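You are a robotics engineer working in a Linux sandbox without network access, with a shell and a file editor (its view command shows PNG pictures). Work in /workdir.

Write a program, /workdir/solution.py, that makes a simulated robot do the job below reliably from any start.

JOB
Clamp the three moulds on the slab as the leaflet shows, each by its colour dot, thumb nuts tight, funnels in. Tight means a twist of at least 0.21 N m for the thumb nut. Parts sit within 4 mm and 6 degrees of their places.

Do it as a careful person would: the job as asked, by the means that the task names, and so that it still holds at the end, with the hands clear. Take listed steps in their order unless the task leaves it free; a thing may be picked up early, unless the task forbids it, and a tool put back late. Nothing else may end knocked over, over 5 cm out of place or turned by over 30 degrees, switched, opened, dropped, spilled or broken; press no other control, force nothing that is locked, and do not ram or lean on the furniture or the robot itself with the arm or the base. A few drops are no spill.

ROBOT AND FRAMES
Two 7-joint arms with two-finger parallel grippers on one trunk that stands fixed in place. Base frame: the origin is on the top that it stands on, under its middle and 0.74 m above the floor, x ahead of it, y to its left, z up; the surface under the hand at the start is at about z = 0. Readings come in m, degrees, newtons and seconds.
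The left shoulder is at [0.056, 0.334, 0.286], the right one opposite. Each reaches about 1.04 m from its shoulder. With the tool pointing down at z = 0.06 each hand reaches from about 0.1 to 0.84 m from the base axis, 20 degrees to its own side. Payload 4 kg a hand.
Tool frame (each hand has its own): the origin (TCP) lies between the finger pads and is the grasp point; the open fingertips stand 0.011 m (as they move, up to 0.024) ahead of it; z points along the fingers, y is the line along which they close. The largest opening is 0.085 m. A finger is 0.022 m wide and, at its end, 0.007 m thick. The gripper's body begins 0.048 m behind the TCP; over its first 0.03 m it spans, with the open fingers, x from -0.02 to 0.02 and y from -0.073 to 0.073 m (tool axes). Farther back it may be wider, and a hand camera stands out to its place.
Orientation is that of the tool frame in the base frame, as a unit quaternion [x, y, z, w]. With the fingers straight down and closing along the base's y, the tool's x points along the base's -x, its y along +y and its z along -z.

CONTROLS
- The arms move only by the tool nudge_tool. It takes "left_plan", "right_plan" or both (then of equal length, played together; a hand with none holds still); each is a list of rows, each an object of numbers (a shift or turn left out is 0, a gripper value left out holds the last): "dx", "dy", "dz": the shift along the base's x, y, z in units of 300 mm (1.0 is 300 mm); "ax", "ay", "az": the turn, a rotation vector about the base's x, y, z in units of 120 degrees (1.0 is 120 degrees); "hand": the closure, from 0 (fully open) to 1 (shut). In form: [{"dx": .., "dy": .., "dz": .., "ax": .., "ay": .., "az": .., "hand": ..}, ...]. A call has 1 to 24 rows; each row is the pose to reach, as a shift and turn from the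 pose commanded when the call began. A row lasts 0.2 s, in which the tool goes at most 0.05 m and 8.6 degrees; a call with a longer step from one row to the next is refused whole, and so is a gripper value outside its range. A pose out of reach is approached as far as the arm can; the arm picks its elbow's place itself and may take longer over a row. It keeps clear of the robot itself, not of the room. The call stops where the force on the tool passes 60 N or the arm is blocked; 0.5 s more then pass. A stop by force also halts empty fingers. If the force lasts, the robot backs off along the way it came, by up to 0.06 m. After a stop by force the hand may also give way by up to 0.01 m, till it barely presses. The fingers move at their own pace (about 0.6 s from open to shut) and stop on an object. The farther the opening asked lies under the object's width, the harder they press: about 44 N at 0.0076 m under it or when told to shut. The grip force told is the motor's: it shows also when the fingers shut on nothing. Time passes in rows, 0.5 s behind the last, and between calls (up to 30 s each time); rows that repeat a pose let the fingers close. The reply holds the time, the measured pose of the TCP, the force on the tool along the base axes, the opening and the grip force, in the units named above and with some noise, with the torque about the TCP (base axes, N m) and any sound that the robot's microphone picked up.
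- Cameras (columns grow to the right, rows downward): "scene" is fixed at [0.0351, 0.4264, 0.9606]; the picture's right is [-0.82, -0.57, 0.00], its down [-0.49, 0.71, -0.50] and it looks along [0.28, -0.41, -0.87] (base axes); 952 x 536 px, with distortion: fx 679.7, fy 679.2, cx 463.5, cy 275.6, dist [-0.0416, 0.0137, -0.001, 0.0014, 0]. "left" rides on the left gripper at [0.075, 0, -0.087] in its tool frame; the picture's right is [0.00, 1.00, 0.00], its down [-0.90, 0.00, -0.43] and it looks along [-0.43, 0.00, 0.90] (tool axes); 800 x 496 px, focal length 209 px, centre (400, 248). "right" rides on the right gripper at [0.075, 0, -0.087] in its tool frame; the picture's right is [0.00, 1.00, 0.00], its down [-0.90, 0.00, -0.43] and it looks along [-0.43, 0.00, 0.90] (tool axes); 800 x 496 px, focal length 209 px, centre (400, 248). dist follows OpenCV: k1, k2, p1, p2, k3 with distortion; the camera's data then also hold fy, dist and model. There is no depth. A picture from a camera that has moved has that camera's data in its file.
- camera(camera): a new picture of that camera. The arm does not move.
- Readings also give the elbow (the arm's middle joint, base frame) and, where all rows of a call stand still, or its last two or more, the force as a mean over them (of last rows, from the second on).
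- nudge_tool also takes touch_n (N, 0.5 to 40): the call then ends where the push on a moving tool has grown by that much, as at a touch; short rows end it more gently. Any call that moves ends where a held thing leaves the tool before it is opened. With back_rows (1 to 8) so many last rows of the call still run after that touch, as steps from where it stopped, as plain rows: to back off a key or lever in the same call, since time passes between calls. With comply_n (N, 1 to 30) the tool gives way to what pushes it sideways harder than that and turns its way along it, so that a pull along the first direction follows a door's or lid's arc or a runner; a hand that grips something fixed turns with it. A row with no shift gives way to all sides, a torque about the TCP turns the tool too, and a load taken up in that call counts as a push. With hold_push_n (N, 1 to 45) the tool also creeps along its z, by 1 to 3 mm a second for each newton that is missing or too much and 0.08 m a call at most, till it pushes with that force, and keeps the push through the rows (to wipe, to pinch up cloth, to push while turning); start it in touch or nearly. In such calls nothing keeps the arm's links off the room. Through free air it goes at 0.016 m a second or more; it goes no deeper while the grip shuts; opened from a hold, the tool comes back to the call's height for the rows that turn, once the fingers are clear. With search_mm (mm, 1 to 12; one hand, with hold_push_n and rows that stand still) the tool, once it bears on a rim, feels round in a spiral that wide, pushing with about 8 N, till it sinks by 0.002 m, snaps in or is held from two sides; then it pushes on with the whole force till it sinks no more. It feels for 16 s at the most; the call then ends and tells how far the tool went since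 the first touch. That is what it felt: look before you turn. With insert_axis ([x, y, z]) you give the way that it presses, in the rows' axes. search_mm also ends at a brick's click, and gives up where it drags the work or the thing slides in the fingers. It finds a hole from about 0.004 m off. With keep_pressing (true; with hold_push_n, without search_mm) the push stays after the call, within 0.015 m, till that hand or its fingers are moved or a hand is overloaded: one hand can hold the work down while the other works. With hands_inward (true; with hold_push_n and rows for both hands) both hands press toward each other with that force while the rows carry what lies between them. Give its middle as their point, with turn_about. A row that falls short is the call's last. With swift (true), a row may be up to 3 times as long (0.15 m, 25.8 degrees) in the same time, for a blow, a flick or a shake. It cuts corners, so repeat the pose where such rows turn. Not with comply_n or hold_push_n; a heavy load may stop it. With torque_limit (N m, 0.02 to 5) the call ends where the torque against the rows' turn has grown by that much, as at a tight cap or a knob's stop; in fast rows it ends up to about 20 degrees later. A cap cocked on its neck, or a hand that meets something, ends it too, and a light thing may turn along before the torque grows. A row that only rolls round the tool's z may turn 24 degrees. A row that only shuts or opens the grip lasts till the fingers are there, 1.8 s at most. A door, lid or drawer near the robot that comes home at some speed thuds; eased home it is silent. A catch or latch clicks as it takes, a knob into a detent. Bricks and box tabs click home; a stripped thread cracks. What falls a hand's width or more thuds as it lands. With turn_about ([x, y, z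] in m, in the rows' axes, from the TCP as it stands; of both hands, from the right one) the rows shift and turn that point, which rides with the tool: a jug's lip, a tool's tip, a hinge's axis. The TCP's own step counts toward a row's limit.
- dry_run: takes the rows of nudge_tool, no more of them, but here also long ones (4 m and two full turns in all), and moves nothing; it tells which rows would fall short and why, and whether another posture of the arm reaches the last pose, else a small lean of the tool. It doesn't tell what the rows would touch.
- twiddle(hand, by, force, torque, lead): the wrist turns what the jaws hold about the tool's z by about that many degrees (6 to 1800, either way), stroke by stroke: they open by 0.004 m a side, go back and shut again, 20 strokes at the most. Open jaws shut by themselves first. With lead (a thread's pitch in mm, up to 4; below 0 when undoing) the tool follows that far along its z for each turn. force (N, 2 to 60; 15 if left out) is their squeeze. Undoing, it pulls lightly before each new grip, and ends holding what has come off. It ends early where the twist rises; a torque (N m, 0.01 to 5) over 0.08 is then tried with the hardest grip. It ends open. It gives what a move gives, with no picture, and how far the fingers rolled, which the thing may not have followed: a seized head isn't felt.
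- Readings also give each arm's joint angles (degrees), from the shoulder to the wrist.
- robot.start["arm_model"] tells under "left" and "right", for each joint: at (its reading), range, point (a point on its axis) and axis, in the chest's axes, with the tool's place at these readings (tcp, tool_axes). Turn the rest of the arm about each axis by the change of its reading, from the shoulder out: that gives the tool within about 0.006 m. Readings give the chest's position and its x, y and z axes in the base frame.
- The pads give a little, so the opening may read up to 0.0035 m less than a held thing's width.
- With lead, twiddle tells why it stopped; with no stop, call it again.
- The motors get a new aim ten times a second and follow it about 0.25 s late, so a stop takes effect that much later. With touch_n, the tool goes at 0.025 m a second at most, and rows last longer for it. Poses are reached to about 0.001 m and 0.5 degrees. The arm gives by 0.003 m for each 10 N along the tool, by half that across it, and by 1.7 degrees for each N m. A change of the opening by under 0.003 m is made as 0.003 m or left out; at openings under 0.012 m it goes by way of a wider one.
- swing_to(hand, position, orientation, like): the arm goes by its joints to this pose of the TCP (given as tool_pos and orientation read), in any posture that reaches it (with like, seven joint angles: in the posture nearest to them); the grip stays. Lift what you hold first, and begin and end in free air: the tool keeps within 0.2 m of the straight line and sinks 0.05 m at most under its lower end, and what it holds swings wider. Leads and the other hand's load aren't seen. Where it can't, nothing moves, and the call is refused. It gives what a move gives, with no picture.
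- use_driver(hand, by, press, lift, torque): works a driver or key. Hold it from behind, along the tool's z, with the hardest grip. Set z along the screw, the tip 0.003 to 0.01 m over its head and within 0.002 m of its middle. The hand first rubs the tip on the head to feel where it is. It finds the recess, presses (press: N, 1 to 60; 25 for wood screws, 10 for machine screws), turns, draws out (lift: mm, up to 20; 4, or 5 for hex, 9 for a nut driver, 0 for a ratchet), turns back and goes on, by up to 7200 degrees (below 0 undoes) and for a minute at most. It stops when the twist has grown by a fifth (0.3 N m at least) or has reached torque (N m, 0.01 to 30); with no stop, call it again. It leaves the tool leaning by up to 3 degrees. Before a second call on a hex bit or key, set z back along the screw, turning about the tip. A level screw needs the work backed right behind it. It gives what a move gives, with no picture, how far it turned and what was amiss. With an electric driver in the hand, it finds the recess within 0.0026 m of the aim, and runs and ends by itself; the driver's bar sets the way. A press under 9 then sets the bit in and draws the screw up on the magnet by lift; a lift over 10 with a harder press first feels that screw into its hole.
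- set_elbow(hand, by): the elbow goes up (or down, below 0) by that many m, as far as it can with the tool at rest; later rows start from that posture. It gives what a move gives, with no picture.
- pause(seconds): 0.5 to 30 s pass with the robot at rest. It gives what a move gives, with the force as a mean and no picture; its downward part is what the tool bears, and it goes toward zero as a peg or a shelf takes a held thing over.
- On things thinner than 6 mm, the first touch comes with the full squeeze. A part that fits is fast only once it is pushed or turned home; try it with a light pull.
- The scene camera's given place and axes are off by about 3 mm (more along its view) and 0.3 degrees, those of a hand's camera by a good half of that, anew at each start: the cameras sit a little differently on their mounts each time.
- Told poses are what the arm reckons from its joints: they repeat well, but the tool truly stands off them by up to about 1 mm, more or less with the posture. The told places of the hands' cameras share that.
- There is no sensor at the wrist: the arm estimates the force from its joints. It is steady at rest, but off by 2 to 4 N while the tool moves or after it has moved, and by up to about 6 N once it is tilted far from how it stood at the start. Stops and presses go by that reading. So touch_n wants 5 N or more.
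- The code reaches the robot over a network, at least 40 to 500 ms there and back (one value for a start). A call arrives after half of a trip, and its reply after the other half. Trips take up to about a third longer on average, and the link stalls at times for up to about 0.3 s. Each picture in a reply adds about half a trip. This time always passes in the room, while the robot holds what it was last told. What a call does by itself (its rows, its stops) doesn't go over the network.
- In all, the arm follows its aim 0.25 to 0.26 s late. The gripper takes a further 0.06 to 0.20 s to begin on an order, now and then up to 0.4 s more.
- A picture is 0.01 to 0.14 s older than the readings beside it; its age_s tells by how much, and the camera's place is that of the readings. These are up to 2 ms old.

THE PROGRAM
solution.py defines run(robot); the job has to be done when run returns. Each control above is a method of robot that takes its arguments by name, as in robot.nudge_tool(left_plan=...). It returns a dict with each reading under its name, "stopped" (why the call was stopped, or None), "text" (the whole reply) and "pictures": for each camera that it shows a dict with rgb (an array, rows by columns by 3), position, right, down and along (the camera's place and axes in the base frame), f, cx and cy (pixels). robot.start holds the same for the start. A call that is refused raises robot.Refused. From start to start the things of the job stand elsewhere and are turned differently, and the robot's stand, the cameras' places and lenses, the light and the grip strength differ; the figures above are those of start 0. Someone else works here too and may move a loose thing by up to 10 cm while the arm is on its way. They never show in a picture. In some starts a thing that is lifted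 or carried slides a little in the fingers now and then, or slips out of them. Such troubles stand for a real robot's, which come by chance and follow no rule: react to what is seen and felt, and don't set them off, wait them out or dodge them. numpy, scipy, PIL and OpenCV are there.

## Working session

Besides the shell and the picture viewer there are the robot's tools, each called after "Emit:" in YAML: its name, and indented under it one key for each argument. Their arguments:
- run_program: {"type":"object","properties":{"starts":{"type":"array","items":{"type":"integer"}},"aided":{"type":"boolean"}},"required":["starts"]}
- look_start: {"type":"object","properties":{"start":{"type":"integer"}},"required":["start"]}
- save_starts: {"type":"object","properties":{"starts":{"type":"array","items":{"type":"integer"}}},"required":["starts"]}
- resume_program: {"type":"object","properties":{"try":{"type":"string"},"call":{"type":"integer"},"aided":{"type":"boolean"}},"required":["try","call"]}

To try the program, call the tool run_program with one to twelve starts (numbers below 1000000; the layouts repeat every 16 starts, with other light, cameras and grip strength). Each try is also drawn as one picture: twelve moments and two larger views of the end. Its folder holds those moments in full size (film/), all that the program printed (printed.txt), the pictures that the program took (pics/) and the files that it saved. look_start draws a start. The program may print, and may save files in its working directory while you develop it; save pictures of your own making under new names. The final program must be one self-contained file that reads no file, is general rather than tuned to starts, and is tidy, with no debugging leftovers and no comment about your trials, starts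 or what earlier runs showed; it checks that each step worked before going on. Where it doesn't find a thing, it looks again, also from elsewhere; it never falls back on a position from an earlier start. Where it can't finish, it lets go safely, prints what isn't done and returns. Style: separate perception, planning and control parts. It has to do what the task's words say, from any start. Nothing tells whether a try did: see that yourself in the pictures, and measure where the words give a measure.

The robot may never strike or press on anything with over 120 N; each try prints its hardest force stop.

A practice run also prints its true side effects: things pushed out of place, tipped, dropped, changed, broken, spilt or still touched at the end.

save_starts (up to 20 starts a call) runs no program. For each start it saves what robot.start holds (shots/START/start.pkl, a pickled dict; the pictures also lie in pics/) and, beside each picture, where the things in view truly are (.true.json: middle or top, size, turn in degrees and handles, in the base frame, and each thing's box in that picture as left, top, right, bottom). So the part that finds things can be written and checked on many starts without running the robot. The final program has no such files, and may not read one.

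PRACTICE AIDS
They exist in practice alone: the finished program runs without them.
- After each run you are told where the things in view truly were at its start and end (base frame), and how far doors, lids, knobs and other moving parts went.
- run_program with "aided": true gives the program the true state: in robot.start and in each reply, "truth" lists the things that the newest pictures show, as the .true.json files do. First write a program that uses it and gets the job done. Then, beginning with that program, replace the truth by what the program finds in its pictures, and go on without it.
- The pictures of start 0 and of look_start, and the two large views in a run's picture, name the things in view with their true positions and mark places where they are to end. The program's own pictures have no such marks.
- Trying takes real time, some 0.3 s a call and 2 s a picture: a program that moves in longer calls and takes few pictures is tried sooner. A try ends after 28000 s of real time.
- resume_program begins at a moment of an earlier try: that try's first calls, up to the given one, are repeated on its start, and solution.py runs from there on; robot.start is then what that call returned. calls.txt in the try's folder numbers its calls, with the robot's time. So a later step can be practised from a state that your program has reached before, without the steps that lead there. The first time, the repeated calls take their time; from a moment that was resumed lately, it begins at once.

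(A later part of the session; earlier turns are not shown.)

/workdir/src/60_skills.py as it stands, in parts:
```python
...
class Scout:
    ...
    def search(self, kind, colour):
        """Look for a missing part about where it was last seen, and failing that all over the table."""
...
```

View /tmp/a.png

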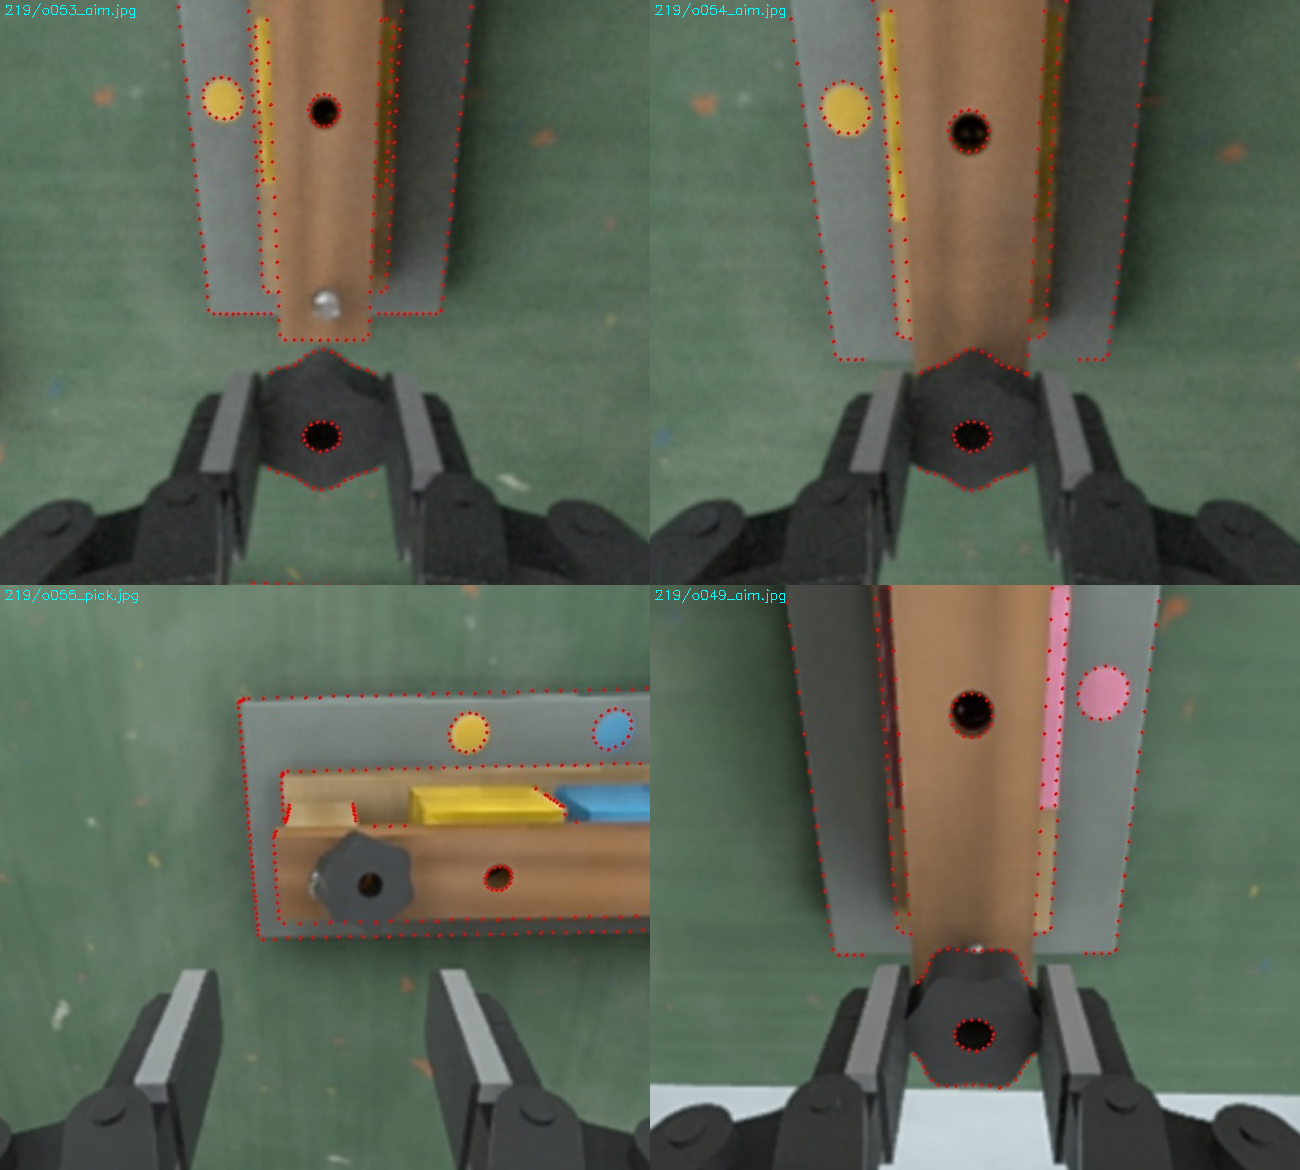

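```bash
cd /workdir; grep -n -B22 -A6 "TROUBLE the bar" runs/018_start220/log.txt | grep -v "pic o" | cut -c1-200 | head -110
```

```text
169- 443 #260 pick bar True d[0.2 1.3 0.0] r[-0.0 0.0 -0.0]
170- 454 #270 gripped 0.0319 0.0322 22.7 [1.3, -1.2, -0.1]
171- 457 #273 in hand d[0.1 0.1 1.6] r[-0.0 -0.1 0.1] agr 1.00 117 1 [0.09 0.05 0.09 0.47 0.11 0.03]
172- 460 #275 in hand d[0.1 0.1 1.7] r[-0.0 -0.2 0.1] agr 0.98 117 1 [0.1  0.05 0.09 0.46 0.11 0.03]
173- 460 #275 sight slab 1.00 100 d[1.8 -1.5 -0.4] r[-0.0 -0.0 0.0] [0.12 0.12 0.26 0.08 0.08 0.07]
175- 460 #275 line up d[1.1 -1.4 -32.2] r[-0.1 0.1 0.2]
176- 463 #278 in hand d[0.2 0.1 1.7] r[-0.0 -0.2 0.1] agr 0.99 117 1 [0.09 0.05 0.1  0.46 0.11 0.03]
177- 463 #278 sight slab 0.97 117 d[1.6 -1.1 -0.5] r[-0.0 -0.0 0.1] [0.1  0.1  0.21 0.08 0.07 0.06]
179- 463 #278 line up d[-0.2 0.1 -0.0] r[-0.1 0.1 0.2]
180- 470 #281   stopped nudge_tool stopped in row 5 (left hand): the force on the tool changed by as much as was asked; the commanded pose now lies on the row's line, as far along as the tool got
181- 470 #281 lowered d[0.1 -0.4 1.6] r[-0.0 -0.3 -0.2] [0.6, 0.0, 0.1]
182- 473 #284 sight slab 1.00 141 d[1.7 -1.3 -0.2] r[-0.0 -0.0 0.1] [0.09 0.1  0.19 0.07 0.07 0.06]
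183- 473 #284 after: bar 0.99 168 d[0.2 -0.3 1.6] r[-0.8 -0.8 -0.2] [0.08 0.08 0.13 0.43 0.39 0.04]
185- 484 #289 sight slab 1.00 112 d[0.6 0.6 0.1] r[-0.0 -0.0 0.3] [0.19 0.16 0.32 0.08 0.08 0.11]
186- 484 #289 after: bar 0.99 134 d[-0.3 -1.0 1.9] r[-0.4 -0.6 0.0] [0.16 0.14 0.21 0.37 0.33 0.15]
188- 484 #289 sight slab 1.00 200 d[-0.4 -0.3 0.4] r[-0.0 0.0 -0.1] [0.09 0.09 0.22 0.07 0.07 0.06]
189- 484 #289 after: bar 0.97 152 d[0.5 -0.8 1.8] r[-0.4 -0.8 -0.3] [0.12 0.15 0.23 0.41 0.4  0.06]
191: 484 #289 TROUBLE the bar does not sit in its place
192- 486 #290 === transfer bar left 0.1 True lean 1 0
193- 489 #293 loose bar 0.99 166 1
195- 489 #293 pick bar True d[0.6 0.0 0.0] r[-0.2 -0.0 -0.4]
196- 490 #295 loose bar 0.99 164 1
198- 490 #295 pick bar True d[0.5 0.0 -0.2] r[-0.3 0.0 -0.3]
199- 501 #305 gripped 0.0319 0.0322 22.3 [2.0, 1.5, -0.3]
200- 504 #308 in hand d[-0.1 0.1 0.5] r[0.0 -0.3 -0.5] agr 0.97 117 1 [0.1  0.05 0.12 0.47 0.11 0.04]
201- 505 #310 in hand d[-0.1 0.1 0.5] r[0.0 -0.3 -0.5] agr 0.97 117 1 [0.1  0.05 0.11 0.47 0.11 0.04]
202- 505 #310 sight slab 1.00 102 d[-0.1 -0.1 -0.4] r[0.0 0.0 -0.0] [0.12 0.11 0.26 0.08 0.08 0.08]
204- 505 #310 line up d[0.2 -0.4 -32.6] r[-0.2 -0.3 -0.5]
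205- 508 #313 in hand d[0.3 0.2 -0.1] r[0.0 -0.0 -0.4] agr 0.97 116 1 [0.09 0.05 0.1  0.47 0.1  0.04]
206- 508 #313 sight slab 0.97 117 d[-0.0 -0.1 -0.2] r[0.0 0.0 0.0] [0.1  0.09 0.21 0.07 0.07 0.07]
208- 508 #313 line up d[0.1 -0.3 -0.6] r[-0.0 0.3 0.2]
209- 516 #318   stopped nudge_tool stopped in row 5 (left hand): the force on the tool changed by as much as was asked; the commanded pose now lies on the row's line, as far along as the tool got
210- 516 #318 lowered d[-0.1 0.5 2.2] r[-0.1 0.1 -0.2] [1.6, 0.5, 1.8]
211- 519 #321 sight slab 0.99 138 d[-0.2 -0.1 -0.1] r[0.0 0.0 0.0] [0.1  0.1  0.19 0.07 0.07 0.07]
212- 519 #321 after: bar 0.99 169 d[-0.1 0.6 1.8] r[0.6 0.7 -0.2] [0.08 0.08 0.13 0.44 0.41 0.04]
214- 534 #326 sight slab 0.98 85 d[-0.5 -0.8 -0.0] r[-0.0 -0.0 0.0] [0.14 0.23 0.37 0.08 0.08 0.09]
215- 534 #326 after: bar 1.00 132 d[0.3 1.3 1.8] r[0.4 0.7 -0.1] [0.17 0.13 0.21 0.37 0.34 0.16]
217- 534 #326 sight slab 0.99 100 d[0.7 1.0 0.4] r[-0.0 -0.0 0.2] [0.13 0.16 0.29 0.08 0.08 0.14]
218- 534 #326 after: bar 0.99 155 d[-1.0 0.8 1.8] r[0.6 0.6 -0.2] [0.13 0.12 0.18 0.37 0.36 0.12]
220: 534 #326 TROUBLE the bar does not sit in its place
221- 536 #327 === transfer bar right 0.4 True lean 1 0
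222- 550 #332 loose bar 0.98 172 1
224- 550 #332 pick bar True d[-1.8 1.2 -0.1] r[0.1 0.1 -0.2]
225- 551 #334 loose bar 0.99 164 1
227- 551 #334 pick bar True d[-1.7 1.4 0.1] r[-0.0 0.3 -0.2]
228- 562 #344 gripped 0.0319 0.0322 22.4 [-0.3, 0.0, 1.4]
229- 565 #347 in hand d[0.2 0.1 0.8] r[-0.0 -0.2 -0.2] agr 1.00 117 1 [0.1  0.05 0.09 0.47 0.11 0.04]
230- 566 #349 in hand d[0.1 0.1 0.7] r[-0.1 -0.1 -0.2] agr 1.00 117 1 [0.12 0.05 0.09 0.47 0.13 0.04]
231- 566 #349 sight slab 0.98 103 d[-1.5 1.3 -0.2] r[-0.0 0.0 -0.1] [0.12 0.12 0.25 0.08 0.08 0.07]
233- 566 #349 line up d[-1.7 0.8 -32.2] r[-0.4 -0.2 -0.2]
234- 569 #352 in hand d[-0.1 0.1 0.6] r[-0.1 0.1 -0.2] agr 1.00 117 1 [0.11 0.06 0.1  0.47 0.12 0.04]
235- 569 #352 sight slab 1.00 116 d[-1.8 1.5 -0.2] r[0.0 -0.0 -0.1] [0.09 0.1  0.2  0.07 0.07 0.05]
237- 569 #352 line up d[0.2 1.1 0.8] r[0.0 0.1 -0.3]
238- 579 #358   stopped nudge_tool stopped in row 6 (right hand): the force on the tool changed by as much as was asked; the commanded pose now lies on the row's line, as far along as the tool got
239- 579 #358 lowered d[0.1 -0.4 1.2] r[-0.0 0.3 0.2] [0.2, -1.6, 2.7]
240- 581 #361 sight slab 1.00 132 d[-1.9 0.9 -0.2] r[0.0 -0.0 -0.2] [0.09 0.11 0.19 0.07 0.07 0.06]
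241- 581 #361 after: bar 1.00 171 d[0.1 0.9 1.8] r[-0.6 -0.6 0.2] [0.08 0.08 0.12 0.42 0.38 0.04]
243- 597 #366 sight slab 0.99 110 d[0.3 0.7 0.2] r[0.0 -0.0 0.1] [0.17 0.16 0.29 0.08 0.08 0.11]
244- 597 #366 after: bar 1.00 131 d[-0.3 0.3 1.9] r[-0.6 -0.4 0.3] [0.15 0.12 0.19 0.35 0.32 0.14]
246- 597 #366 sight slab 1.00 66 d[-0.9 -0.7 0.0] r[0.0 0.0 -0.1] [0.14 0.26 0.5  0.08 0.08 0.11]
247- 597 #366 after: bar 1.00 142 d[0.8 0.6 1.4] r[-0.7 -0.5 0.1] [0.14 0.11 0.18 0.37 0.35 0.13]
249: 597 #366 TROUBLE the bar does not sit in its place
250- 632 #384 follow slab [(np.float64(0.92), 'd[2.2 -1.0 0.5] r[-0.1 -0.1 0.1]'), (np.float64(0.92), 'd[2.2 -1.0 0.5] r[-0.1 -0.1 0.1]')]
251- 632 #384 stock: missing [] ['pink', 'blue', 'yellow']
252- 632 #384 === transfer bar right 0.9 True lean 1 0
253- 651 #388 loose bar 0.98 171 1
255- 651 #388 pick bar True d[-0.1 -0.1 0.3] r[-0.0 -0.1 0.1]
```

```bash
cd /workdir; sed -n 140,323p src/20_parts.py; cat src/36_fallen.py
```

```text
        shape.add_block(span(0.0262, side * STUD_X), span(0.0321), (RAIL, POST), footless=True)
        shape.add_hole((side * STUD_X, 0, POST), 0.0044)
        shape.solids += [
            Solid.box(span(0.276), (side * width / 2, side * 0.027), (0, RAIL)),
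            Solid.box(span(PITCH - length, side * PITCH / 2), span(0.054), (0, RAIL)),
            Solid.box((side * (PITCH + length / 2), side * 0.138), span(0.054), (0, RAIL))]
    return shape


def plank_shape(length, width, height, holes=(), radius=0.0):
    shape = Shape((length, width, height))
    shape.add_block(span(length), span(width), (0, height))
    for x in holes:
        shape.add_hole((x, 0, height), radius)
    return shape


def block_shape():
    shape = plank_shape(0.0502, 0.0422, BLOCK)
    for side in (-1, 1):
        foot = np.array([side * 0.0185, side * 0.0145, BLOCK])
        shape.solids.append(Solid.rod(foot, foot + PIN * Z, 0.003))
    return shape


def nut_shape():
    shape = Shape((0.031, 0.0285, NUT))
    ring = circle(1.0, 48)
    ring *= 0.0148 + 0.0011 * np.cos(6 * np.arctan2(ring[:, 1:2], ring[:, :1]))
    tangents = unit(np.roll(ring, -1, 0) - np.roll(ring, 1, 0))
    for height, facing in ((0.0048, -Z), (NUT, Z)):
        shape.add_edge(ring + height * Z, tangents, facing, np.cross(tangents, Z))
    shape.add_hole((0, 0, NUT), 0.0042)
    shape.solids += [Solid.rod((0, 0, 0.0048), (0, 0, NUT), 0.0137), Solid.rod((0, 0, 0), (0, 0, 0.0048), 0.008)]
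    return shape


def funnel_shape():
    shape = FunnelShape((0.036, 0.036, FUNNEL))
    profile = np.array([(0.0042, 0), (0.0042, SPOUT), (0.009, SPOUT), (0.009, 0.018), (0.018, 0.032), (0.018, FUNNEL)])
    shape.profiles.append((profile, np.zeros(3)))
    for before, corner, after, count in (((0, 0), *profile[:2], 10), (*profile[1:4], 20),
                                         (*profile[3:6], 40), (*profile[4:6], (0, FUNNEL), 40)):
        ring = circle(1.0, count)
        normals = [unit((b[1] - a[1]) * ring + (a[0] - b[0]) * Z) for a, b in ((before, corner), (corner, after))]
        shape.add_edge(corner[0] * ring + corner[1] * Z, np.cross(Z, ring), *normals)
    shape.solids += [Solid.rod((0, 0, low), (0, 0, high), radius) for low, high, radius in (
        (0, SPOUT, 0.0042), (SPOUT, 0.025, 0.009), (0.025, 0.032, 0.0135), (0.032, FUNNEL, 0.018))]
    return shape


def leaflet_shape():
    """A board that leans back on its stand; it faces the way of -y."""
    shape = Shape((0.420, 0.193, 0.265))
    corners = apply(LEAFLET_BOARD, [(-0.21, 0, 0), (0.21, 0, 0), (0.21, 0.305, 0), (-0.21, 0.305, 0)])
    for start, end in zip(corners, np.roll(corners, -1, 0)):
        shape.add_line(start, end, LEAFLET_BOARD[:3, 2], unit((start + end) / 2 - corners.mean(0)))
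    shape.edges[:, -1] = MARK
    shape.solids += [Solid.box(span(0.420), (0, 0.305), (-0.006, 0)).moved(LEAFLET_BOARD),
                     Solid.box(span(0.420), span(0.193), (0, 0.004)), Solid.box(span(0.36), (-0.01, 0.03), (0, 0.14))]
    return shape


SHAPES = {
    "slab": slab_shape(),
    "frame": frame_shape(),
    "block": block_shape(),
    "cover": plank_shape(0.0501, 0.0421, COVER, (0,), 0.007),
    "bar": plank_shape(0.276, 0.0322, BAR, STATIONS + (-STUD_X, STUD_X), 0.0046),
    "holder": plank_shape(0.170, 0.0441, HOLDER, STATIONS, 0.0047),
    "nut": nut_shape(),
    "funnel": funnel_shape(),
    "leaflet": leaflet_shape(),
}


@dataclass(eq=False)
class Thing:
    """A part on the bench; the origin of its pose is the middle of its foot."""

    kind: str
    pose: np.ndarray
    colour: str = ""
    fitted: bool = False  # it is in its place in the assembly
    studied: bool = False  # its pose comes from close looks from several sides
    pressed: Shape | None = None  # its shape while the fingers deform it
    shunned: tuple = ()  # the holds on it that have led to trouble

    @property
    def shape(self):
        return self.pressed or SHAPES[self.kind]

    @property
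    def name(self):
        return f"{self.colour} {self.kind}".strip()

    @property
    def material(self):
        return self.colour or {"frame": "wood", "holder": "wood", "bar": "brown"}.get(self.kind, "grey")

    @property
    def middle(self):
        return apply(self.pose, self.shape.size[2] / 2 * Z)

    @property
    def corners(self):
        return apply(self.pose, self.shape.corners)

    def solids(self):
        return [solid.moved(self.pose) for solid in self.shape.solids]

    def bounds(self):
        return Solid(self.pose @ shift(z=self.shape.size[2] / 2), self.shape.size / 2, self.kind in ROUND)


LONG, SOFT, ROUND = ("frame", "bar"), ("block", "cover"), ("nut", "funnel")
LYING_TILT = 65.5  # of a funnel that rests on its spout and its cup
# The turns that give each part's ways to lie: upright, on a side, upside down.
RESTS = {kind: [np.eye(4)] for kind in SHAPES}
RESTS.update(dict.fromkeys(SOFT, [np.eye(4), turn(X, 90), turn(Y, 90), turn(X, 180)]))
RESTS.update(bar=[np.eye(4), turn(X, 90)], nut=[np.eye(4), turn(Y, 90), turn(Y, 180)],
             funnel=[np.eye(4), turn(Y, LYING_TILT), turn(Y, 90), turn(Y, 180)])


def quarter_turns(place):
    """0 for a part that is about upright, 1 for one on its side and 2 for one that is upside down."""
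    return round(tilt_of(place) / 90)


def resting(kind, rotation):
    """The pose of a part that is turned so and rests on the table with its middle over the origin."""
    shape = SHAPES[kind]
    place = rotation @ shift(z=-shape.size[2] / 2)
    return shift(z=-apply(place, shape.corners)[:, 2].min()) @ place


TRUNK = [Solid.rod((0, 0, 0), (0, 0, 0.055), 0.052), Solid.rod((0, 0, 0), (0, 0, 0.08), 0.04),
         Solid.box((-0.11, 0.08), span(0.065), (0.075, 0.115)), Solid.rod((0, 0, 0.1), (-0.16, 0, 0.72), 0.02),
         Solid.box((-0.19, -0.06), span(0.28), (0.72, 0.92))]
CAMERA_MOUNT = shift(0.075, 0, -0.087) @ turn(Y, -25.5) @ turn(Z, 90)
FULL_OPENING = 0.0853
FINGER_WIDTH = 0.022


def finger_reach(opening):
    """How far the fingertips stand ahead of the tool's origin; they swing on 57 mm links."""
    return -0.0325 + np.sqrt(0.0572 ** 2 - (opening / 2 - 0.005) ** 2)


def hand_balls(opening):
    """Rows of centre and radius, in the tool frame, that cover the gripper and its camera."""
    tip, half = finger_reach(opening), opening / 2
    balls = [(0, y, -0.069, 0.022) for y in (-0.018, 0, 0.018)]
    balls += [(0, 0, z, 0.04) for z in (-0.12, -0.15, -0.19, -0.23, -0.27)]
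    balls += [(0.079, 0, -0.098, 0.022), (0.05, 0, -0.113, 0.01), (-0.042, 0, -0.1, 0.024)]
    balls += [(0.058, y, -0.152, 0.024) for y in (-0.028, 0, 0.028)]
    for side in (-1, 1):
        for back, thickness in ((0.001, 0.007), (0.008, 0.010), (0.016, 0.011), (0.026, 0.011), (0.036, 0.011)):
            balls += [(x, side * (half + y), tip - back, 0.001)
                      for x in (-0.01, -0.0033, 0.0033, 0.01) for y in (0.001, thickness - 0.001)]
        knuckle = np.array([half + 0.009, tip - 0.049])
        for share in (0, 0.33, 0.67, 1):
            y, z = (1 - share) * knuckle + share * np.array([0.015, -0.075])
            balls += [(x, side * y, z, 0.011) for x in (-0.009, 0.009)]
            y, z = (1 - share) * (knuckle + [0.012, -0.003]) + share * np.array([0.064, -0.08])
            balls.append((0, side * y, z, 0.013))
    return np.array(balls)


def hand_solids(opening):
    """The parts of the gripper that stand in its camera's view, in the tool frame."""
    tip, half = finger_reach(opening), opening / 2
    solids = [Solid.box(span(0.062), span(0.08), (-0.2, -0.065)), Solid.box(span(0.026), span(0.05), (-0.07, -0.048))]
    for side in (-1, 1):
        solids += [Solid.box(span(FINGER_WIDTH), (side * half, side * (half + 0.008)), (tip - 0.04, tip)),
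                   Solid.box(span(0.016), (side * half, side * (half + 0.013)), (tip - 0.045, tip - 0.015))]
        knuckle = np.array([0, side * (half + 0.009), tip - 0.047])
        for start, end, width in ((knuckle, (0, side * 0.012, -0.08), 0.041),
                                  (knuckle + [0, side * 0.012, -0.002], (0, side * 0.066, -0.085), 0.03)):
            link = Solid.rod(start, end, 0.01)
            solids.append(Solid(link.place, (width / 2, 0.01, link.half[2] + 0.007)))
    return solids


BRASS = ("yellow", "wood")  # what the boss under a nut is taken for


class FallenFinder:
    """Finds one part that may lie any way up, on the table or on other parts, from its silhouettes."""

    def __init__(self, views, area, known, kind, colour):
        self.views, self.area, self.known = views, area, known
        self.thing = Thing(kind, np.eye(4), colour, studied=True)
        self.signs = [self.sign_map(view) for view in views]

    def sign_map(self, view):
        """A picture that is 1 where the part may show, below 0 where it does not and 0 where that cannot be told."""
        labels, materials = view.open_labels, (self.thing.material, AKIN.get(self.thing.material))
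        own = is_among(labels, *materials)
        if self.thing.kind == "nut":
            own |= is_among(labels, *BRASS) & (cv2.dilate(np.uint8(own), np.ones((9, 9))) > 0)
        signs = np.where(own, 1.0, np.where(is_among(labels, "table"), -1.0, -0.4))
        for thing in sorted(self.known, key=lambda thing: thing.kind != "slab"):
            region = region_of(view, thing.solids(), 0.003) & own
            if thing.kind == "slab" and self.thing.material == "grey" and region.any():
                shade = np.log(view.image.mean(2) + 4)
                contrast = (shade - np.median(shade[region])) * (1 if self.thing.kind == "funnel" else -1)
                inner = region_of(view, thing.solids()[:1], -0.002) & ~region_of(view, thing.solids()[1:], 0.003)
                signs[region] = np.where(contrast > 0.3, inner, -0.4)[region]
            elif thing.material in materials or thing.kind == "leaflet":
                signs[region] = -0.1
        return cv2.GaussianBlur(np.float32(np.where(labels == UNSEEN, 0, signs)), (0, 0), 0.8)

    def sample(self, view, signs, points):
        pixels = np.where(view.depth(points)[..., None] > 0.03, view.project(points), -9).astype(np.float32)
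        return cv2.remap(signs, pixels, None, cv2.INTER_LINEAR)

    def spots(self):
        """The likeliest places for the part, as poses at its middle."""
        if self.thing.kind in LONG:
            top, spots = TopView(self.views, self.area), []
            for height in (0.008, 0.03, 0.06):
                solids = [solid.moved(shift(z=height - 0.008)) for solid in self.thing.shape.solids]
                spots += [shift(z=height) @ place for place in top.match(self.thing.material, (height,), solids, range(0, 180, 4), 2)]
            return spots
        points = np.stack([grid(self.area, 0.004, height) for height in np.arange(0.012, 0.11, 0.01)], 2)
        votes = np.array([self.sample(view, signs, points.reshape(len(points), -1, 3)) for view, signs in zip(self.views, self.signs)])
        votes = (votes.sum(0) / (np.abs(votes).sum(0) + 1)).reshape(points.shape[:3])
        votes = ndimage.uniform_filter(votes, (5, 5, 1)) - 1.5 * points[..., 2]
        best, levels = votes.max(2), votes.argmax(2)
        peaks = np.argwhere((best == ndimage.maximum_filter(best, 15)) & (best > 0.1))
        return [pose(points[i, j, levels[i, j]]) for i, j in sorted(peaks, key=lambda peak: -best[tuple(peak)])[:4]]

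    def coverage(self, middles, rotations):
        """For each pose, the share of the part's usual silhouette that lies on its own pixels, less that beside them."""
        shape, matrices = self.thing.shape, rotations.as_matrix().transpose(0, 2, 1)
        points = (shape.surface[:, :3] - shape.size[2] / 2 * Z) @ matrices + middles[:, None]
        patches = shape.surface[:, 3:] @ matrices
        total = 0
        for view, signs in zip(self.views, self.signs):
            facing = np.maximum((patches * unit(view.eye - middles)[:, None]).sum(2), 0)
            total += (facing * self.sample(view, signs, points)).sum(1)
        usual = np.linalg.norm(shape.surface[:, 3:], axis=1).sum() / 4
        return total / len(self.views) / usual - 30 * np.maximum(-0.001 - points[..., 2].min(1), 0) - 2 * middles[:, 2]

    def settle(self, spot, rest, freedom):
        """The pose near a spot and a way to lie that covers the part's pixels best; freedom is for turns about its axes."""
        random, shape = np.random.default_rng(0), self.thing.shape
        is_long = self.thing.kind in LONG
        yaws = Rotation.from_euler("z", yaw_of(spot) + random.uniform(-1, 1, (600, 1)) * (3 if is_long else 180), degrees=True)
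        rotations, middles = yaws * Rotation.from_matrix(rest[:3, :3]), np.tile(spot[:3, 3], (600, 1))
        for scale in (1, 0.7, 0.5, 0.4, 0.3, 0.2, 0.15, 0.1):
            turns = random.normal(0, scale, (600, 3)) * freedom * np.radians((18, 3, 2) if is_long else (15, 15, 15))
            rotations = rotations * Rotation.from_rotvec(turns)
            middles = middles + random.normal(0, 0.006 * scale, (600, 3))
            best = np.argsort(-self.coverage(middles, rotations))[:20].repeat(30)
            rotations, middles = rotations[best], middles[best]
        return pose(middles[0], rotations[0].as_matrix()) @ shift(z=-shape.size[2] / 2)

    def judge(self, place):
        """Fit a rough pose to the edges; returns a merit and the thing."""
        thing = replace(self.thing, pose=place)
        solids = solids_of([other for other in self.known if distance(other.pose, place) < 0.3])
        turns = (6, 1, 1) if thing.kind in LONG else (6, 6, 15 if thing.kind == "nut" else 6)
        for _ in range(2):
            fit = fit_outline(self.views, thing, solids, spread_of(2.5, 2.5, 2.5, *turns), thing.pose @ shift(z=thing.shape.size[2] / 2))
            thing.pose = fit.pose
        coverage = self.coverage(thing.middle[None], Rotation.from_matrix(thing.pose[None, :3, :3]))[0]
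        if fit.points < 25 or fit.agreement < GOOD_AGREEMENT or coverage < 0.15 or self.overspill(thing) > 0.2:
            return 0.0, thing
        return fit.agreement + coverage, thing

    def overspill(self, thing):
        """Above zero if the part's colour goes on all round it, as on some larger thing."""
        ring = circle(np.linalg.norm(thing.shape.size) / 2 + 0.002, 32)
        return np.mean([self.sample(view, signs, apply(along(view.eye - thing.middle, thing.middle), ring)[None])
                        for view, signs in zip(self.views, self.signs)])

    def guesses(self):
        """A merit and a thing for each likely place, the best first; the merit is 0 where no outline fits."""
        ways = [(rest, X + Y + Z) for rest in RESTS[self.thing.kind] if quarter_turns(rest) < 2 or self.thing.kind == "funnel"]
        results = [max((self.judge(self.settle(spot, *way)) for way in [(np.eye(4), Z)] + ways), key=lambda result: result[0])
                   for spot in self.spots()]
        guesses = []
        for merit, thing in sorted(results, key=lambda result: -result[0]):
            if all(np.linalg.norm(thing.middle - other.middle) > 0.04 for _, other in guesses):
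                guesses.append((merit, right_way_up(self.views, thing)))
        return guesses


def right_way_up(views, thing):
    """Turn a part whose outline is the same both ways up so that it agrees with the look of its faces."""
    height = {"block": BLOCK, "nut": NUT + 0.0048}.get(thing.kind, thing.shape.size[2])
    flipped = replace(thing, pose=thing.pose @ shift(z=height) @ turn(X, 180))
    if thing.kind == "bar":
        return min((thing, flipped), key=lambda option: tilt_of(option.pose))
    if thing.kind == "nut":
        return max((thing, flipped), key=lambda option: brass_share(views, option) + 0.15 * (tilt_of(option.pose) < 45))
    if thing.kind in SOFT:
        hollow_on_top = hollowness(views, thing) - hollowness(views, flipped)
        return flipped if hollow_on_top * (1 if thing.kind == "block" else -1) < 0 else thing
    return thing


def brass_share(views, nut):
    """How much of the brass boss under a nut shows where it should."""
    ring = circle(1.0, 16)
    points = apply(nut.pose, np.vstack([0.006 * ring - 0.0005 * Z, 0.0085 * ring + 0.002 * Z]))
    shown = [view.labels_at(points[None])[0][view.shows(points, nut.solids(), 0.0)] for view in views]
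    return is_among(np.concatenate(shown), *BRASS).sum() / (sum(map(len, shown)) + 8)


def hollowness(views, thing, radius=0.0095):
    """Above zero if the top of a mould half is hollow out to a radius, below zero if it is flat, zero if it is unseen."""
    inner, rim = (apply(thing.pose, circle(size, 24) + thing.shape.size[2] * Z) for size in (radius, 0.0175))
    total = 0.0
    for view in views:
        facing = unit(view.eye - inner[0]) @ thing.pose[:3, 2]
        if facing > 0.15 and view.shows(rim).mean() > 0.7:
            total += facing ** 2 * (np.median(view.shades(rim)) - view.shades(inner).mean() - 0.18)
    return total
```

```bash
cd /workdir; grep -n -E "transfer|lowered|felt|after:|TROUBLE" runs/018_start220/log.txt | cut -c1-170 | sed -n 1,60p; grep -h "after: bar" runs/018_start*/log.txt | awk '{print $7,$8,$9,$10,$11,$12}' | head -40
```

```text
2:  38 #18 === transfer frame right 0.5 True lean 0 0
20: 110 #55 lowered d[-0.1 0.1 0.3] r[-0.0 0.2 -0.1] [0.2, 0.0, 4.2]
22: 113 #58 after: frame 0.96 269 d[0.0 -0.0 -0.3] r[-0.0 -0.1 -0.2] [0.07 0.06 0.12 0.13 0.13 0.03]
24: 113 #58 === transfer pink block left 1.1 True lean 0 0
44: 177 #96 lowered d[0.1 -0.1 -0.2] r[-0.3 -0.2 -0.2] [1.3, 0.0, 2.8]
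46: 180 #99 after: pink block 0.98 52 d[0.2 -0.2 -1.4] r[0.1 0.0 -0.2] [0.38 0.35 0.8  1.95 1.99 0.4 ]
48: 180 #99 === transfer blue block right 1.5 True lean 0 0
67: 237 #128 lowered d[-0.1 0.7 -0.2] r[-0.1 -0.2 0.0] [-0.7, -1.1, 7.0]
69: 240 #131 after: blue block 1.00 50 d[-0.3 0.5 -1.8] r[-0.2 -0.2 -0.0] [0.34 0.34 0.77 1.79 1.86 0.37]
71: 240 #131 === transfer yellow block left 0.8 True lean 0 0
90: 292 #162 lowered d[0.2 -0.0 -0.4] r[0.0 -0.2 0.1] [1.4, 0.6, 3.6]
92: 295 #165 after: yellow block 1.00 51 d[0.2 0.1 -1.7] r[-0.1 -0.2 0.5] [0.36 0.35 0.77 1.79 1.94 0.37]
94: 295 #165 === transfer pink cover left 0.9 True lean 0 0
113: 332 #191 lowered d[0.2 -0.4 -0.9] r[-0.4 -0.4 0.2] [0.8, -0.2, 3.8]
115: 335 #194 after: pink cover 1.00 74 d[-0.5 -0.3 -1.4] r[0.0 -0.7 0.6] [0.21 0.2  0.45 0.84 0.82 0.3 ]
117: 335 #194 === transfer blue cover right 3.9 True lean 15 15
136: 387 #224 lowered d[-0.1 0.3 -0.4] r[0.0 0.1 0.1] [-0.9, -1.6, 9.1]
138: 390 #227 after: blue cover 0.99 72 d[0.4 -0.3 -1.6] r[-0.0 0.6 0.4] [0.34 0.28 0.52 0.89 0.78 0.32]
140: 390 #227 === transfer yellow cover right 1.5 True lean 15 15
159: 424 #250 lowered d[-0.5 0.7 0.1] r[0.1 0.2 -0.1] [0.6, -1.0, 5.6]
161: 428 #253 after: yellow cover 0.95 74 d[0.1 0.4 -1.5] r[1.1 0.7 -0.1] [0.23 0.18 0.56 1.09 1.17 0.31]
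163: 428 #253 === transfer bar left 0.7 True lean 0 0
181: 470 #281 lowered d[0.1 -0.4 1.6] r[-0.0 -0.3 -0.2] [0.6, 0.0, 0.1]
183: 473 #284 after: bar 0.99 168 d[0.2 -0.3 1.6] r[-0.8 -0.8 -0.2] [0.08 0.08 0.13 0.43 0.39 0.04]
186: 484 #289 after: bar 0.99 134 d[-0.3 -1.0 1.9] r[-0.4 -0.6 0.0] [0.16 0.14 0.21 0.37 0.33 0.15]
189: 484 #289 after: bar 0.97 152 d[0.5 -0.8 1.8] r[-0.4 -0.8 -0.3] [0.12 0.15 0.23 0.41 0.4  0.06]
191: 484 #289 TROUBLE the bar does not sit in its place
192: 486 #290 === transfer bar left 0.1 True lean 1 0
210: 516 #318 lowered d[-0.1 0.5 2.2] r[-0.1 0.1 -0.2] [1.6, 0.5, 1.8]
212: 519 #321 after: bar 0.99 169 d[-0.1 0.6 1.8] r[0.6 0.7 -0.2] [0.08 0.08 0.13 0.44 0.41 0.04]
215: 534 #326 after: bar 1.00 132 d[0.3 1.3 1.8] r[0.4 0.7 -0.1] [0.17 0.13 0.21 0.37 0.34 0.16]
218: 534 #326 after: bar 0.99 155 d[-1.0 0.8 1.8] r[0.6 0.6 -0.2] [0.13 0.12 0.18 0.37 0.36 0.12]
220: 534 #326 TROUBLE the bar does not sit in its place
221: 536 #327 === transfer bar right 0.4 True lean 1 0
239: 579 #358 lowered d[0.1 -0.4 1.2] r[-0.0 0.3 0.2] [0.2, -1.6, 2.7]
241: 581 #361 after: bar 1.00 171 d[0.1 0.9 1.8] r[-0.6 -0.6 0.2] [0.08 0.08 0.12 0.42 0.38 0.04]
244: 597 #366 after: bar 1.00 131 d[-0.3 0.3 1.9] r[-0.6 -0.4 0.3] [0.15 0.12 0.19 0.35 0.32 0.14]
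247: 597 #366 after: bar 1.00 142 d[0.8 0.6 1.4] r[-0.7 -0.5 0.1] [0.14 0.11 0.18 0.37 0.35 0.13]
249: 597 #366 TROUBLE the bar does not sit in its place
252: 632 #384 === transfer bar right 0.9 True lean 1 0
270: 681 #414 lowered d[0.4 -0.7 3.6] r[0.3 0.5 0.1] [0.1, -1.0, 1.9]
272: 689 #415 felt d[0.6 0.5 -1.4] r[0.2 1.0 -0.2] [-0.1, -0.4, 1.6] True
274: 692 #418 after: bar 0.99 164 d[0.7 0.4 -0.4] r[0.0 -0.1 0.0] [0.08 0.08 0.14 0.44 0.41 0.04]
276: 692 #418 === transfer nut right 0.9 True lean 0 0
306: 939 #454 after: nut 0.98 64 d[-0.3 0.1 -1.0] r[0.2 -0.2 33.9] [0.23 0.4  0.97 1.37 1.23 1.55]
308: 939 #454 === transfer nut right 0.7 True lean 0 0
336:1177 #490 after: nut 1.00 64 d[-0.1 0.1 -0.9] r[0.5 0.2 36.0] [0.15 0.43 0.98 1.53 1.39 1.57]
338:1177 #490 === transfer funnel right 0.6 True lean 0 0
357:1217 #519 lowered d[-0.1 0.1 -0.1] r[-0.2 -0.1 0.0] [-0.7, -1.7, 4.4]
359:1219 #522 after: funnel 0.98 98 d[0.2 -0.8 0.6] r[-2.2 2.4 0.0] [0.3  0.34 0.53 0.83 0.78 0.1 ]
361:1219 #522 === transfer funnel left 1.8 True lean 15 15
380:1279 #555 lowered d[0.6 -0.6 0.2] r[0.1 -0.2 -0.5] [-1.5, 0.7, 6.9]
382:1282 #558 after: funnel 1.00 98 d[1.1 -0.0 2.3] r[0.8 -1.1 -0.0] [0.31 0.28 0.64 0.82 0.9  0.1 ]
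384:1282 #558 === transfer funnel right 0.6 True lean 0 0
404:1324 #588 lowered d[-0.8 0.4 15.4] r[-0.2 0.2 0.1] [1.0, -1.5, 2.3]
406:1328 #589 felt d[0.5 -0.5 -0.7] r[0.4 -0.6 0.1] [0.4, -0.3, 2.4] True
408:1331 #592 after: funnel 0.95 98 d[2.0 0.3 1.2] r[-0.1 -3.5 -0.0] [0.39 0.3  0.59 0.9  0.83 0.1 ]
411:1338 #595 after: funnel 0.98 91 d[1.3 0.5 -0.3] r[-1.6 0.4 -0.0] [0.22 0.78 0.53 0.46 0.74 0.1 ]
414:1338 #595 after: funnel 0.92 65 d[0.6 0.6 0.2] r[-1.3 1.3 0.0] [0.42 0.68 0.74 0.76 0.93 0.1 ]
417:1338 #595 after: funnel 0.99 94 d[0.7 0.3 -0.2] r[-2.0 0.7 -0.0] [0.27 0.63 0.52 0.54 0.77 0.1 ]
d[0.0 -0.3 -0.2] r[-0.0 0.0 0.2]
d[-0.8 -0.4 1.9] r[-0.3 0.6 0.2]
d[-1.0 -1.0 1.8] r[-0.1 0.7 0.2]
d[-0.4 0.3 2.2] r[-0.3 1.0 0.2]
d[0.5 0.8 -0.4] r[-0.0 0.3 0.2]
d[0.5 0.8 -0.5] r[-0.3 0.1 -0.0]
d[0.2 0.2 1.7] r[-0.8 0.1 0.2]
d[-0.1 -0.1 1.4] r[-0.6 0.3 0.4]
d[0.6 0.2 1.5] r[-0.4 -0.4 0.4]
d[-0.1 0.5 -0.4] r[0.1 0.2 -0.0]
d[0.5 0.6 -0.1] r[-0.0 0.1 -0.1]
d[0.2 0.5 0.1] r[0.1 0.1 -0.0]
d[-0.1 0.2 -0.6] r[-0.0 -0.0 -0.1]
d[-0.1 -0.2 -0.4] r[-0.1 0.0 -0.2]
d[0.2 -0.3 1.6] r[-0.8 -0.8 -0.2]
d[-0.3 -1.0 1.9] r[-0.4 -0.6 0.0]
d[0.5 -0.8 1.8] r[-0.4 -0.8 -0.3]
d[-0.1 0.6 1.8] r[0.6 0.7 -0.2]
d[0.3 1.3 1.8] r[0.4 0.7 -0.1]
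d[-1.0 0.8 1.8] r[0.6 0.6 -0.2]
d[0.1 0.9 1.8] r[-0.6 -0.6 0.2]
d[-0.3 0.3 1.9] r[-0.6 -0.4 0.3]
d[0.8 0.6 1.4] r[-0.7 -0.5 0.1]
d[0.7 0.4 -0.4] r[0.0 -0.1 0.0]
d[0.4 -0.0 -0.5] r[-0.1 -0.1 -0.2]
d[0.0 -0.1 -0.3] r[0.0 0.1 -0.1]
```

```bash
cd /workdir; cat > /tmp/w/low.py <<'E'
import re,glob,sys
rows={}
for f in sorted(glob.glob('runs/01[2348]_start*/log.txt')):
    kind=None;cur=[]
    for l in open(f):
        m=re.search(r'=== transfer (?:\w+ )?(frame|bar|block|cover|funnel|nut) (\w+) \S+ (\w+)',l)
        if m: kind=m[1] if m[3]=='True' else None; cur=[]; continue
        m=re.search(r' (lowered|felt) d\[(\S+) (\S+) (\S+)\]',l)
        if m: cur.append(m[1][0]+m[4])
        m=re.search(r'after: .*?d\[(\S+) (\S+) (\S+)\] r\[(\S+) (\S+) (\S+)\]',l)
        if m and kind and cur:
            rows.setdefault(kind,[]).append((float(cur[0][1:]),' '.join(cur),float(m[3]),round((float(m[4])**2+float(m[5])**2)**.5,1),f.split('/')[1])); cur=[]
for k in sys.argv[1:]:
    print(k); print('; '.join('%s>%s/%s'%r[1:4] for r in sorted(rows[k])))
E
python3 /tmp/w/low.py bar frame
```

```text
bar
l-1.1>-0.6/0.0; l-0.9>-0.3/0.1; l-0.9>-0.2/0.1; l-0.6>-0.4/0.2; l-0.6>-0.4/0.3; l-0.5>-0.5/0.1; l-0.5>-0.4/0.1; l-0.4>-0.6/0.1; l-0.4>-0.4/0.1; l-0.4>0.1/0.2; l-0.3>-0.5/0.3; l-0.3>-0.1/0.1; l-0.2>-0.2/0.0; l-0.2>-0.1/0.1; l0.1>0.1/0.1; l1.2>1.8/0.8; l1.4>1.7/0.8; l1.5>1.9/0.7; l1.6>1.6/1.1; l1.7>1.9/0.8; l1.8>2.0/0.8; l1.9>-0.3/0.1; l2.2>1.8/0.9; l2.8>-0.5/0.2; l3.2 f0.6 l0.6>0.0/0.0; l3.6 f-1.4>-0.4/0.1; l4.3 f-0.7>0.0/0.1; l5.2 f1.2 l1.2>-0.3/0.0; l12.8 f-1.1>-0.4/0.0
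frame
l-0.7>0.6/0.4; l-0.2>-0.4/0.2; l-0.2>-0.1/0.1; l-0.1>-0.6/0.1; l-0.1>-0.1/0.3; l-0.0>-0.0/0.3; l0.0>-0.2/0.2; l0.0>0.1/0.2; l0.1>-0.2/0.0; l0.2>-0.6/0.2; l0.2>0.3/0.2; l0.3>-0.3/0.1; l0.3>0.0/0.1; l0.4>0.0/0.1; l2.0 f-1.3 l-1.5>-0.8/0.0; l6.2 f1.1 l1.0>-0.4/0.1; l6.6 f3.9 l3.9 f2.0 l2.0 f0.0 l-0.3>-0.0/0.0; l15.3 f-0.6>-0.5/0.1; l42.2 f-0.9>-0.5/0.1; l42.7 f-0.2>0.3/0.2; l43.9 f0.6 l0.5>-0.5/0.0; l45.5 f1.2 l1.2>-0.1/0.0; l46.4 f-0.8>-0.3/0.3; l49.9 f-0.6>-0.0/0.2; l50.0 f-0.1>-0.5/0.2; l50.5 f0.5>-0.1/0.4; l50.9 f0.6>0.7/0.0; l67.1 f0.1>0.4/0.2
```

```bash
cd /workdir; grep -n -B8 -A8 -E "TROUBLE the (yellow|funnel|nut)" runs/018_start209/log.txt | grep -v "pic o" | cut -c1-170 | head -120
```

```text
150- 325 #211 loose yellow cover 0.98 90 0
152- 325 #211 pick yellow cover True d[-0.0 -1.4 0.0] r[0.0 0.0 -0.2]
153- 326 #213 loose yellow cover 0.12 90 0
154- 326 #213 LOST yellow cover
155- 326 #213 loose yellow cover 1.00 86 0
157- 326 #213 pick yellow cover False d[-0.0 -1.4 0.0] r[0.0 0.0 -0.2]
158: 326 #213 TROUBLE the yellow cover is not where it was
159- 332 #215 === transfer yellow cover left 0.6 True lean 0 0
160- 333 #217 loose yellow cover 0.17 90 0
161- 333 #217 LOST yellow cover
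162- 333 #217 loose yellow cover 1.00 90 0
164- 333 #217 pick yellow cover False d[0.0 0.0 0.0] r[0.0 0.0 0.0]
165: 333 #217 TROUBLE the yellow cover is not where it was
166- 335 #218 === transfer yellow cover left 0.6 True lean 0 0
167- 336 #220 loose yellow cover 1.00 90 0
169- 336 #220 pick yellow cover True d[0.2 0.2 0.0] r[0.0 0.0 -0.0]
170- 338 #222 loose yellow cover 1.00 90 0
172- 338 #222 pick yellow cover True d[0.3 0.4 -0.0] r[-0.0 0.0 -0.2]
173- 347 #229 gripped 0.04 0.0421 38.5 [0.2, -0.1, 0.2]
--
191- 412 #258 loose funnel 0.95 59 63
193- 412 #258 pick funnel True d[2.1 0.4 2.4] r[-3.0 1.9 3.7]
194- 414 #260 loose funnel 0.96 57 67
196- 414 #260 pick funnel True d[2.6 -1.0 3.8] r[1.0 0.8 2.0]
197- 423 #268 gripped 0.0348 0.036 38.7 [1.2, 1.6, -0.9]
198- 426 #271 in hand d[-1.7 0.0 -0.4] r[0.0 -0.2 -0.0] agr 0.38 61 2 [0.91 0.24 0.97 0.48 1.13 0.46]
199: 426 #271 TROUBLE the funnel is askew in the fingers
200- 444 #277   stopped nudge_tool stopped in row 6 (right hand): the force on the tool changed by as much as was asked; the commanded pose now lies on the row's line, as
201- 445 #278 DROPPED funnel d[156.8 -75.1 43.0] r[-0.3 -174.4 -0.0] 0.0464
202- 445 #278 LOST funnel
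203- 466 #286 guesses [(np.float64(1.92), array([ 0.143, -0.076,  0.012]), 65), (0.0, array([-0.055, -0.082,  0.019]), 7), (0.0, array([-0.052, -0.304,  0.021]), 10)]
204- 501 #294 close look funnel 1.93 [ 0.144 -0.076  0.012] 64
--
260- 630 #369 pick nut True d[0.8 -2.4 0.0] r[0.0 0.0 0.0]
261- 631 #371 loose nut 0.70 64 0
262- 631 #371 LOST nut
263- 631 #371 loose nut 0.69 64 0
264- 631 #371 LOST nut
266- 631 #371 pick nut False d[0.8 -2.4 0.0] r[0.0 0.0 0.0]
267: 631 #371 TROUBLE the nut is not where it was
268- 654 #380 guesses [(np.float64(1.88), array([ 0.383, -0.17 ,  0.007]), 9), (0.0, array([ 0.054, -0.478,  0.007]), 1)]
269- 666 #386 close look nut 1.71 [ 0.382 -0.17   0.008] 6
273- 666 #386 === transfer nut right 0.5 True lean 0 0
274- 675 #389 loose nut 0.92 64 0
--
357-1175 #491 loose funnel 0.97 98 64
359-1175 #491 pick funnel True d[0.7 0.5 0.9] r[-0.1 0.2 0.2]
360-1177 #493 loose funnel 0.98 98 64
362-1177 #493 pick funnel True d[0.3 0.4 -0.6] r[-0.2 0.9 0.4]
363-1187 #503 gripped 0.0359 0.036 39.0 [1.1, 2.3, -1.7]
364-1190 #506 in hand d[-0.4 -0.2 0.8] r[0.0 0.1 0.0] agr 0.53 78 2 [0.5  0.18 0.62 0.5  1.9  0.5 ]
365:1190 #506 TROUBLE the funnel is askew in the fingers
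366-1214 #512   stopped nudge_tool stopped in row 12 (right hand): the force on the tool changed by as much as was asked; the commanded pose now lies on the row's line, a
367-1215 #513 DROPPED funnel d[155.7 -36.2 51.7] r[-58.3 -140.3 -15.6] 0.0481
368-1215 #513 LOST funnel
369-1238 #522 guesses [(np.float64(1.94), array([ 0.152, -0.032,  0.022]), 3), (0.0, array([-0.052, -0.226,  0.024]), 7)]
370-1267 #530 close look funnel 1.95 [ 0.151 -0.031  0.021] 0
```

```bash
cd /workdir; grep -n -B10 -A8 -E "TROUBLE" runs/018_start217/log.txt | grep -v "pic o" | cut -c1-170 | head -60; grep -n -B6 -A12 -E "TROUBLE the part" runs/018_start222/log.txt | grep -v "pic o" | cut -c1-170; grep -E "visit|state s|BUG|TEXT" runs/018_start*/log.txt | cut -c1-220
```

```text
263-1114 #397 after: nut 1.00 64 d[0.1 -0.1 -0.6] r[-0.2 0.1 41.5] [0.37 0.29 0.97 1.43 1.55 1.59]
265-1114 #397 === transfer funnel left 6.1 True lean 54 15
266-1132 #402 loose funnel 0.88 98 66
268-1132 #402 pick funnel True d[-1.8 1.3 -0.1] r[0.1 0.3 -0.0]
269-1134 #404 loose funnel 0.77 88 67
270-1134 #404 LOST funnel
272-1134 #404 pick funnel False d[-1.8 1.3 -0.1] r[0.1 0.3 -0.0]
273:1134 #404 TROUBLE the funnel is not where it was
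274-1176 #416 guesses [(np.float64(1.8), array([ 0.295, -0.281,  0.012]), 65), (np.float64(0.88), array([ 0.634, -0.548,  0.037]), 146), (0.0, array([ 0.6  , -0.579,  0.0
275-1197 #422 close look funnel 0.0 [ 0.294 -0.278  0.015] 6
279-1228 #429 close look funnel 0.0 [ 0.752 -0.595  0.065] 2
--
284-1306 #454 follow slab [(np.float64(0.98), 'd[1.4 -1.2 0.0] r[-0.0 -0.0 0.0]'), (np.float64(0.98), 'd[1.4 -1.2 0.0] r[-0.0 -0.0 0.0]')]
285-1306 #454 stock: missing [] ['pink', 'blue', 'yellow']
286-1306 #454 === transfer funnel left 6.3 True lean 52 15
287-1331 #460 loose funnel 0.93 88 65
289-1331 #460 pick funnel True d[-1.9 1.0 -0.2] r[-0.2 -0.3 -0.2]
290-1333 #462 loose funnel 0.81 88 66
292-1333 #462 pick funnel True d[1.0 -0.8 -2.0] r[0.7 -1.4 2.4]
293-1348 #472 gripped 0.0361 0.036 42.4 [-6.7, 5.3, 16.2]
294:1352 #474 TROUBLE the left hand did not get there
295-1390 #482   stopped nudge_tool stopped in row 17 (left hand): the force on the tool changed by as much as was asked; the commanded pose now lies on the row's line, as
296-1391 #483 DROPPED funnel d[379.5 -106.5 51.8] r[178.4 -0.4 23.6] 0.0479
297-1391 #483 LOST funnel
298-1417 #491 guesses [(np.float64(1.9), array([ 0.393, -0.108,  0.023]), 2), (0.0, array([ 0.741, -0.393,  0.014]), 8)]
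299-1436 #497 close look funnel 1.88 [ 0.393 -0.107  0.022] 1
203- 506 #302 pick bar True d[-0.1 0.2 0.0] r[0.0 0.0 -0.0]
204- 509 #304 loose bar 1.00 200 0
206- 509 #304 pick bar True d[-0.4 0.0 0.0] r[0.0 0.0 -0.0]
207- 521 #314 gripped 0.032 0.0322 38.8 [-0.6, -1.7, 3.1]
208: 523 #315 TROUBLE the part slipped out of the fingers
209- 525 #316 DROPPED bar d[409.9 -160.1 42.8] r[-7.5 -179.5 0.2] 0.0
210- 525 #316 LOST bar
211- 549 #324 guesses [(np.float64(2.28), array([ 0.41 , -0.159,  0.006]), 2)]
212- 574 #330 close look bar 2.11 [ 0.41  -0.159  0.006] 1
216- 574 #330 === transfer bar right 0.4 True lean 0 0
217- 584 #333 loose bar 1.00 200 0
219- 584 #333 pick bar True d[0.0 -0.4 -0.0] r[-0.0 0.0 -0.1]
220- 587 #335 loose bar 1.00 200 0
```

```bash
cd /workdir; sed -n 148,168p runs/018_start209/log.txt | grep "pic o"; sed -n 188,200p runs/018_start209/log.txt | grep "pic o"; sed -n 258,266p runs/018_start209/log.txt | grep "pic o"; sed -n 355,366p runs/018_start209/log.txt | grep "pic o"; ls runs/018_start209/pics | sed -n 1,5p; ls runs/018_start209/pics | wc -l; sed -n '269,272p;505,507p' runs/018_start209/calls.txt
```

```text
 318 #207   pic o031
 325 #211   pic o032
 326 #213   pic o033
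 333 #217   pic o034
 336 #220   pic o035
 371 #247   pic o039
 412 #258   pic o040
 414 #260   pic o041
 630 #369   pic o057
 631 #371   pic o058
1160 #488   pic o076
1175 #491   pic o077
1177 #493   pic o078
000_left.json
000_left.png
000_right.json
000_right.png
000_scene.json
268
269 424.2 s nudge_tool
270 426.0 s nudge_tool
271 426.1 s camera
272 427.8 s pause
505 1190.2 s nudge_tool
506 1190.3 s camera
507 1191.9 s pause
```

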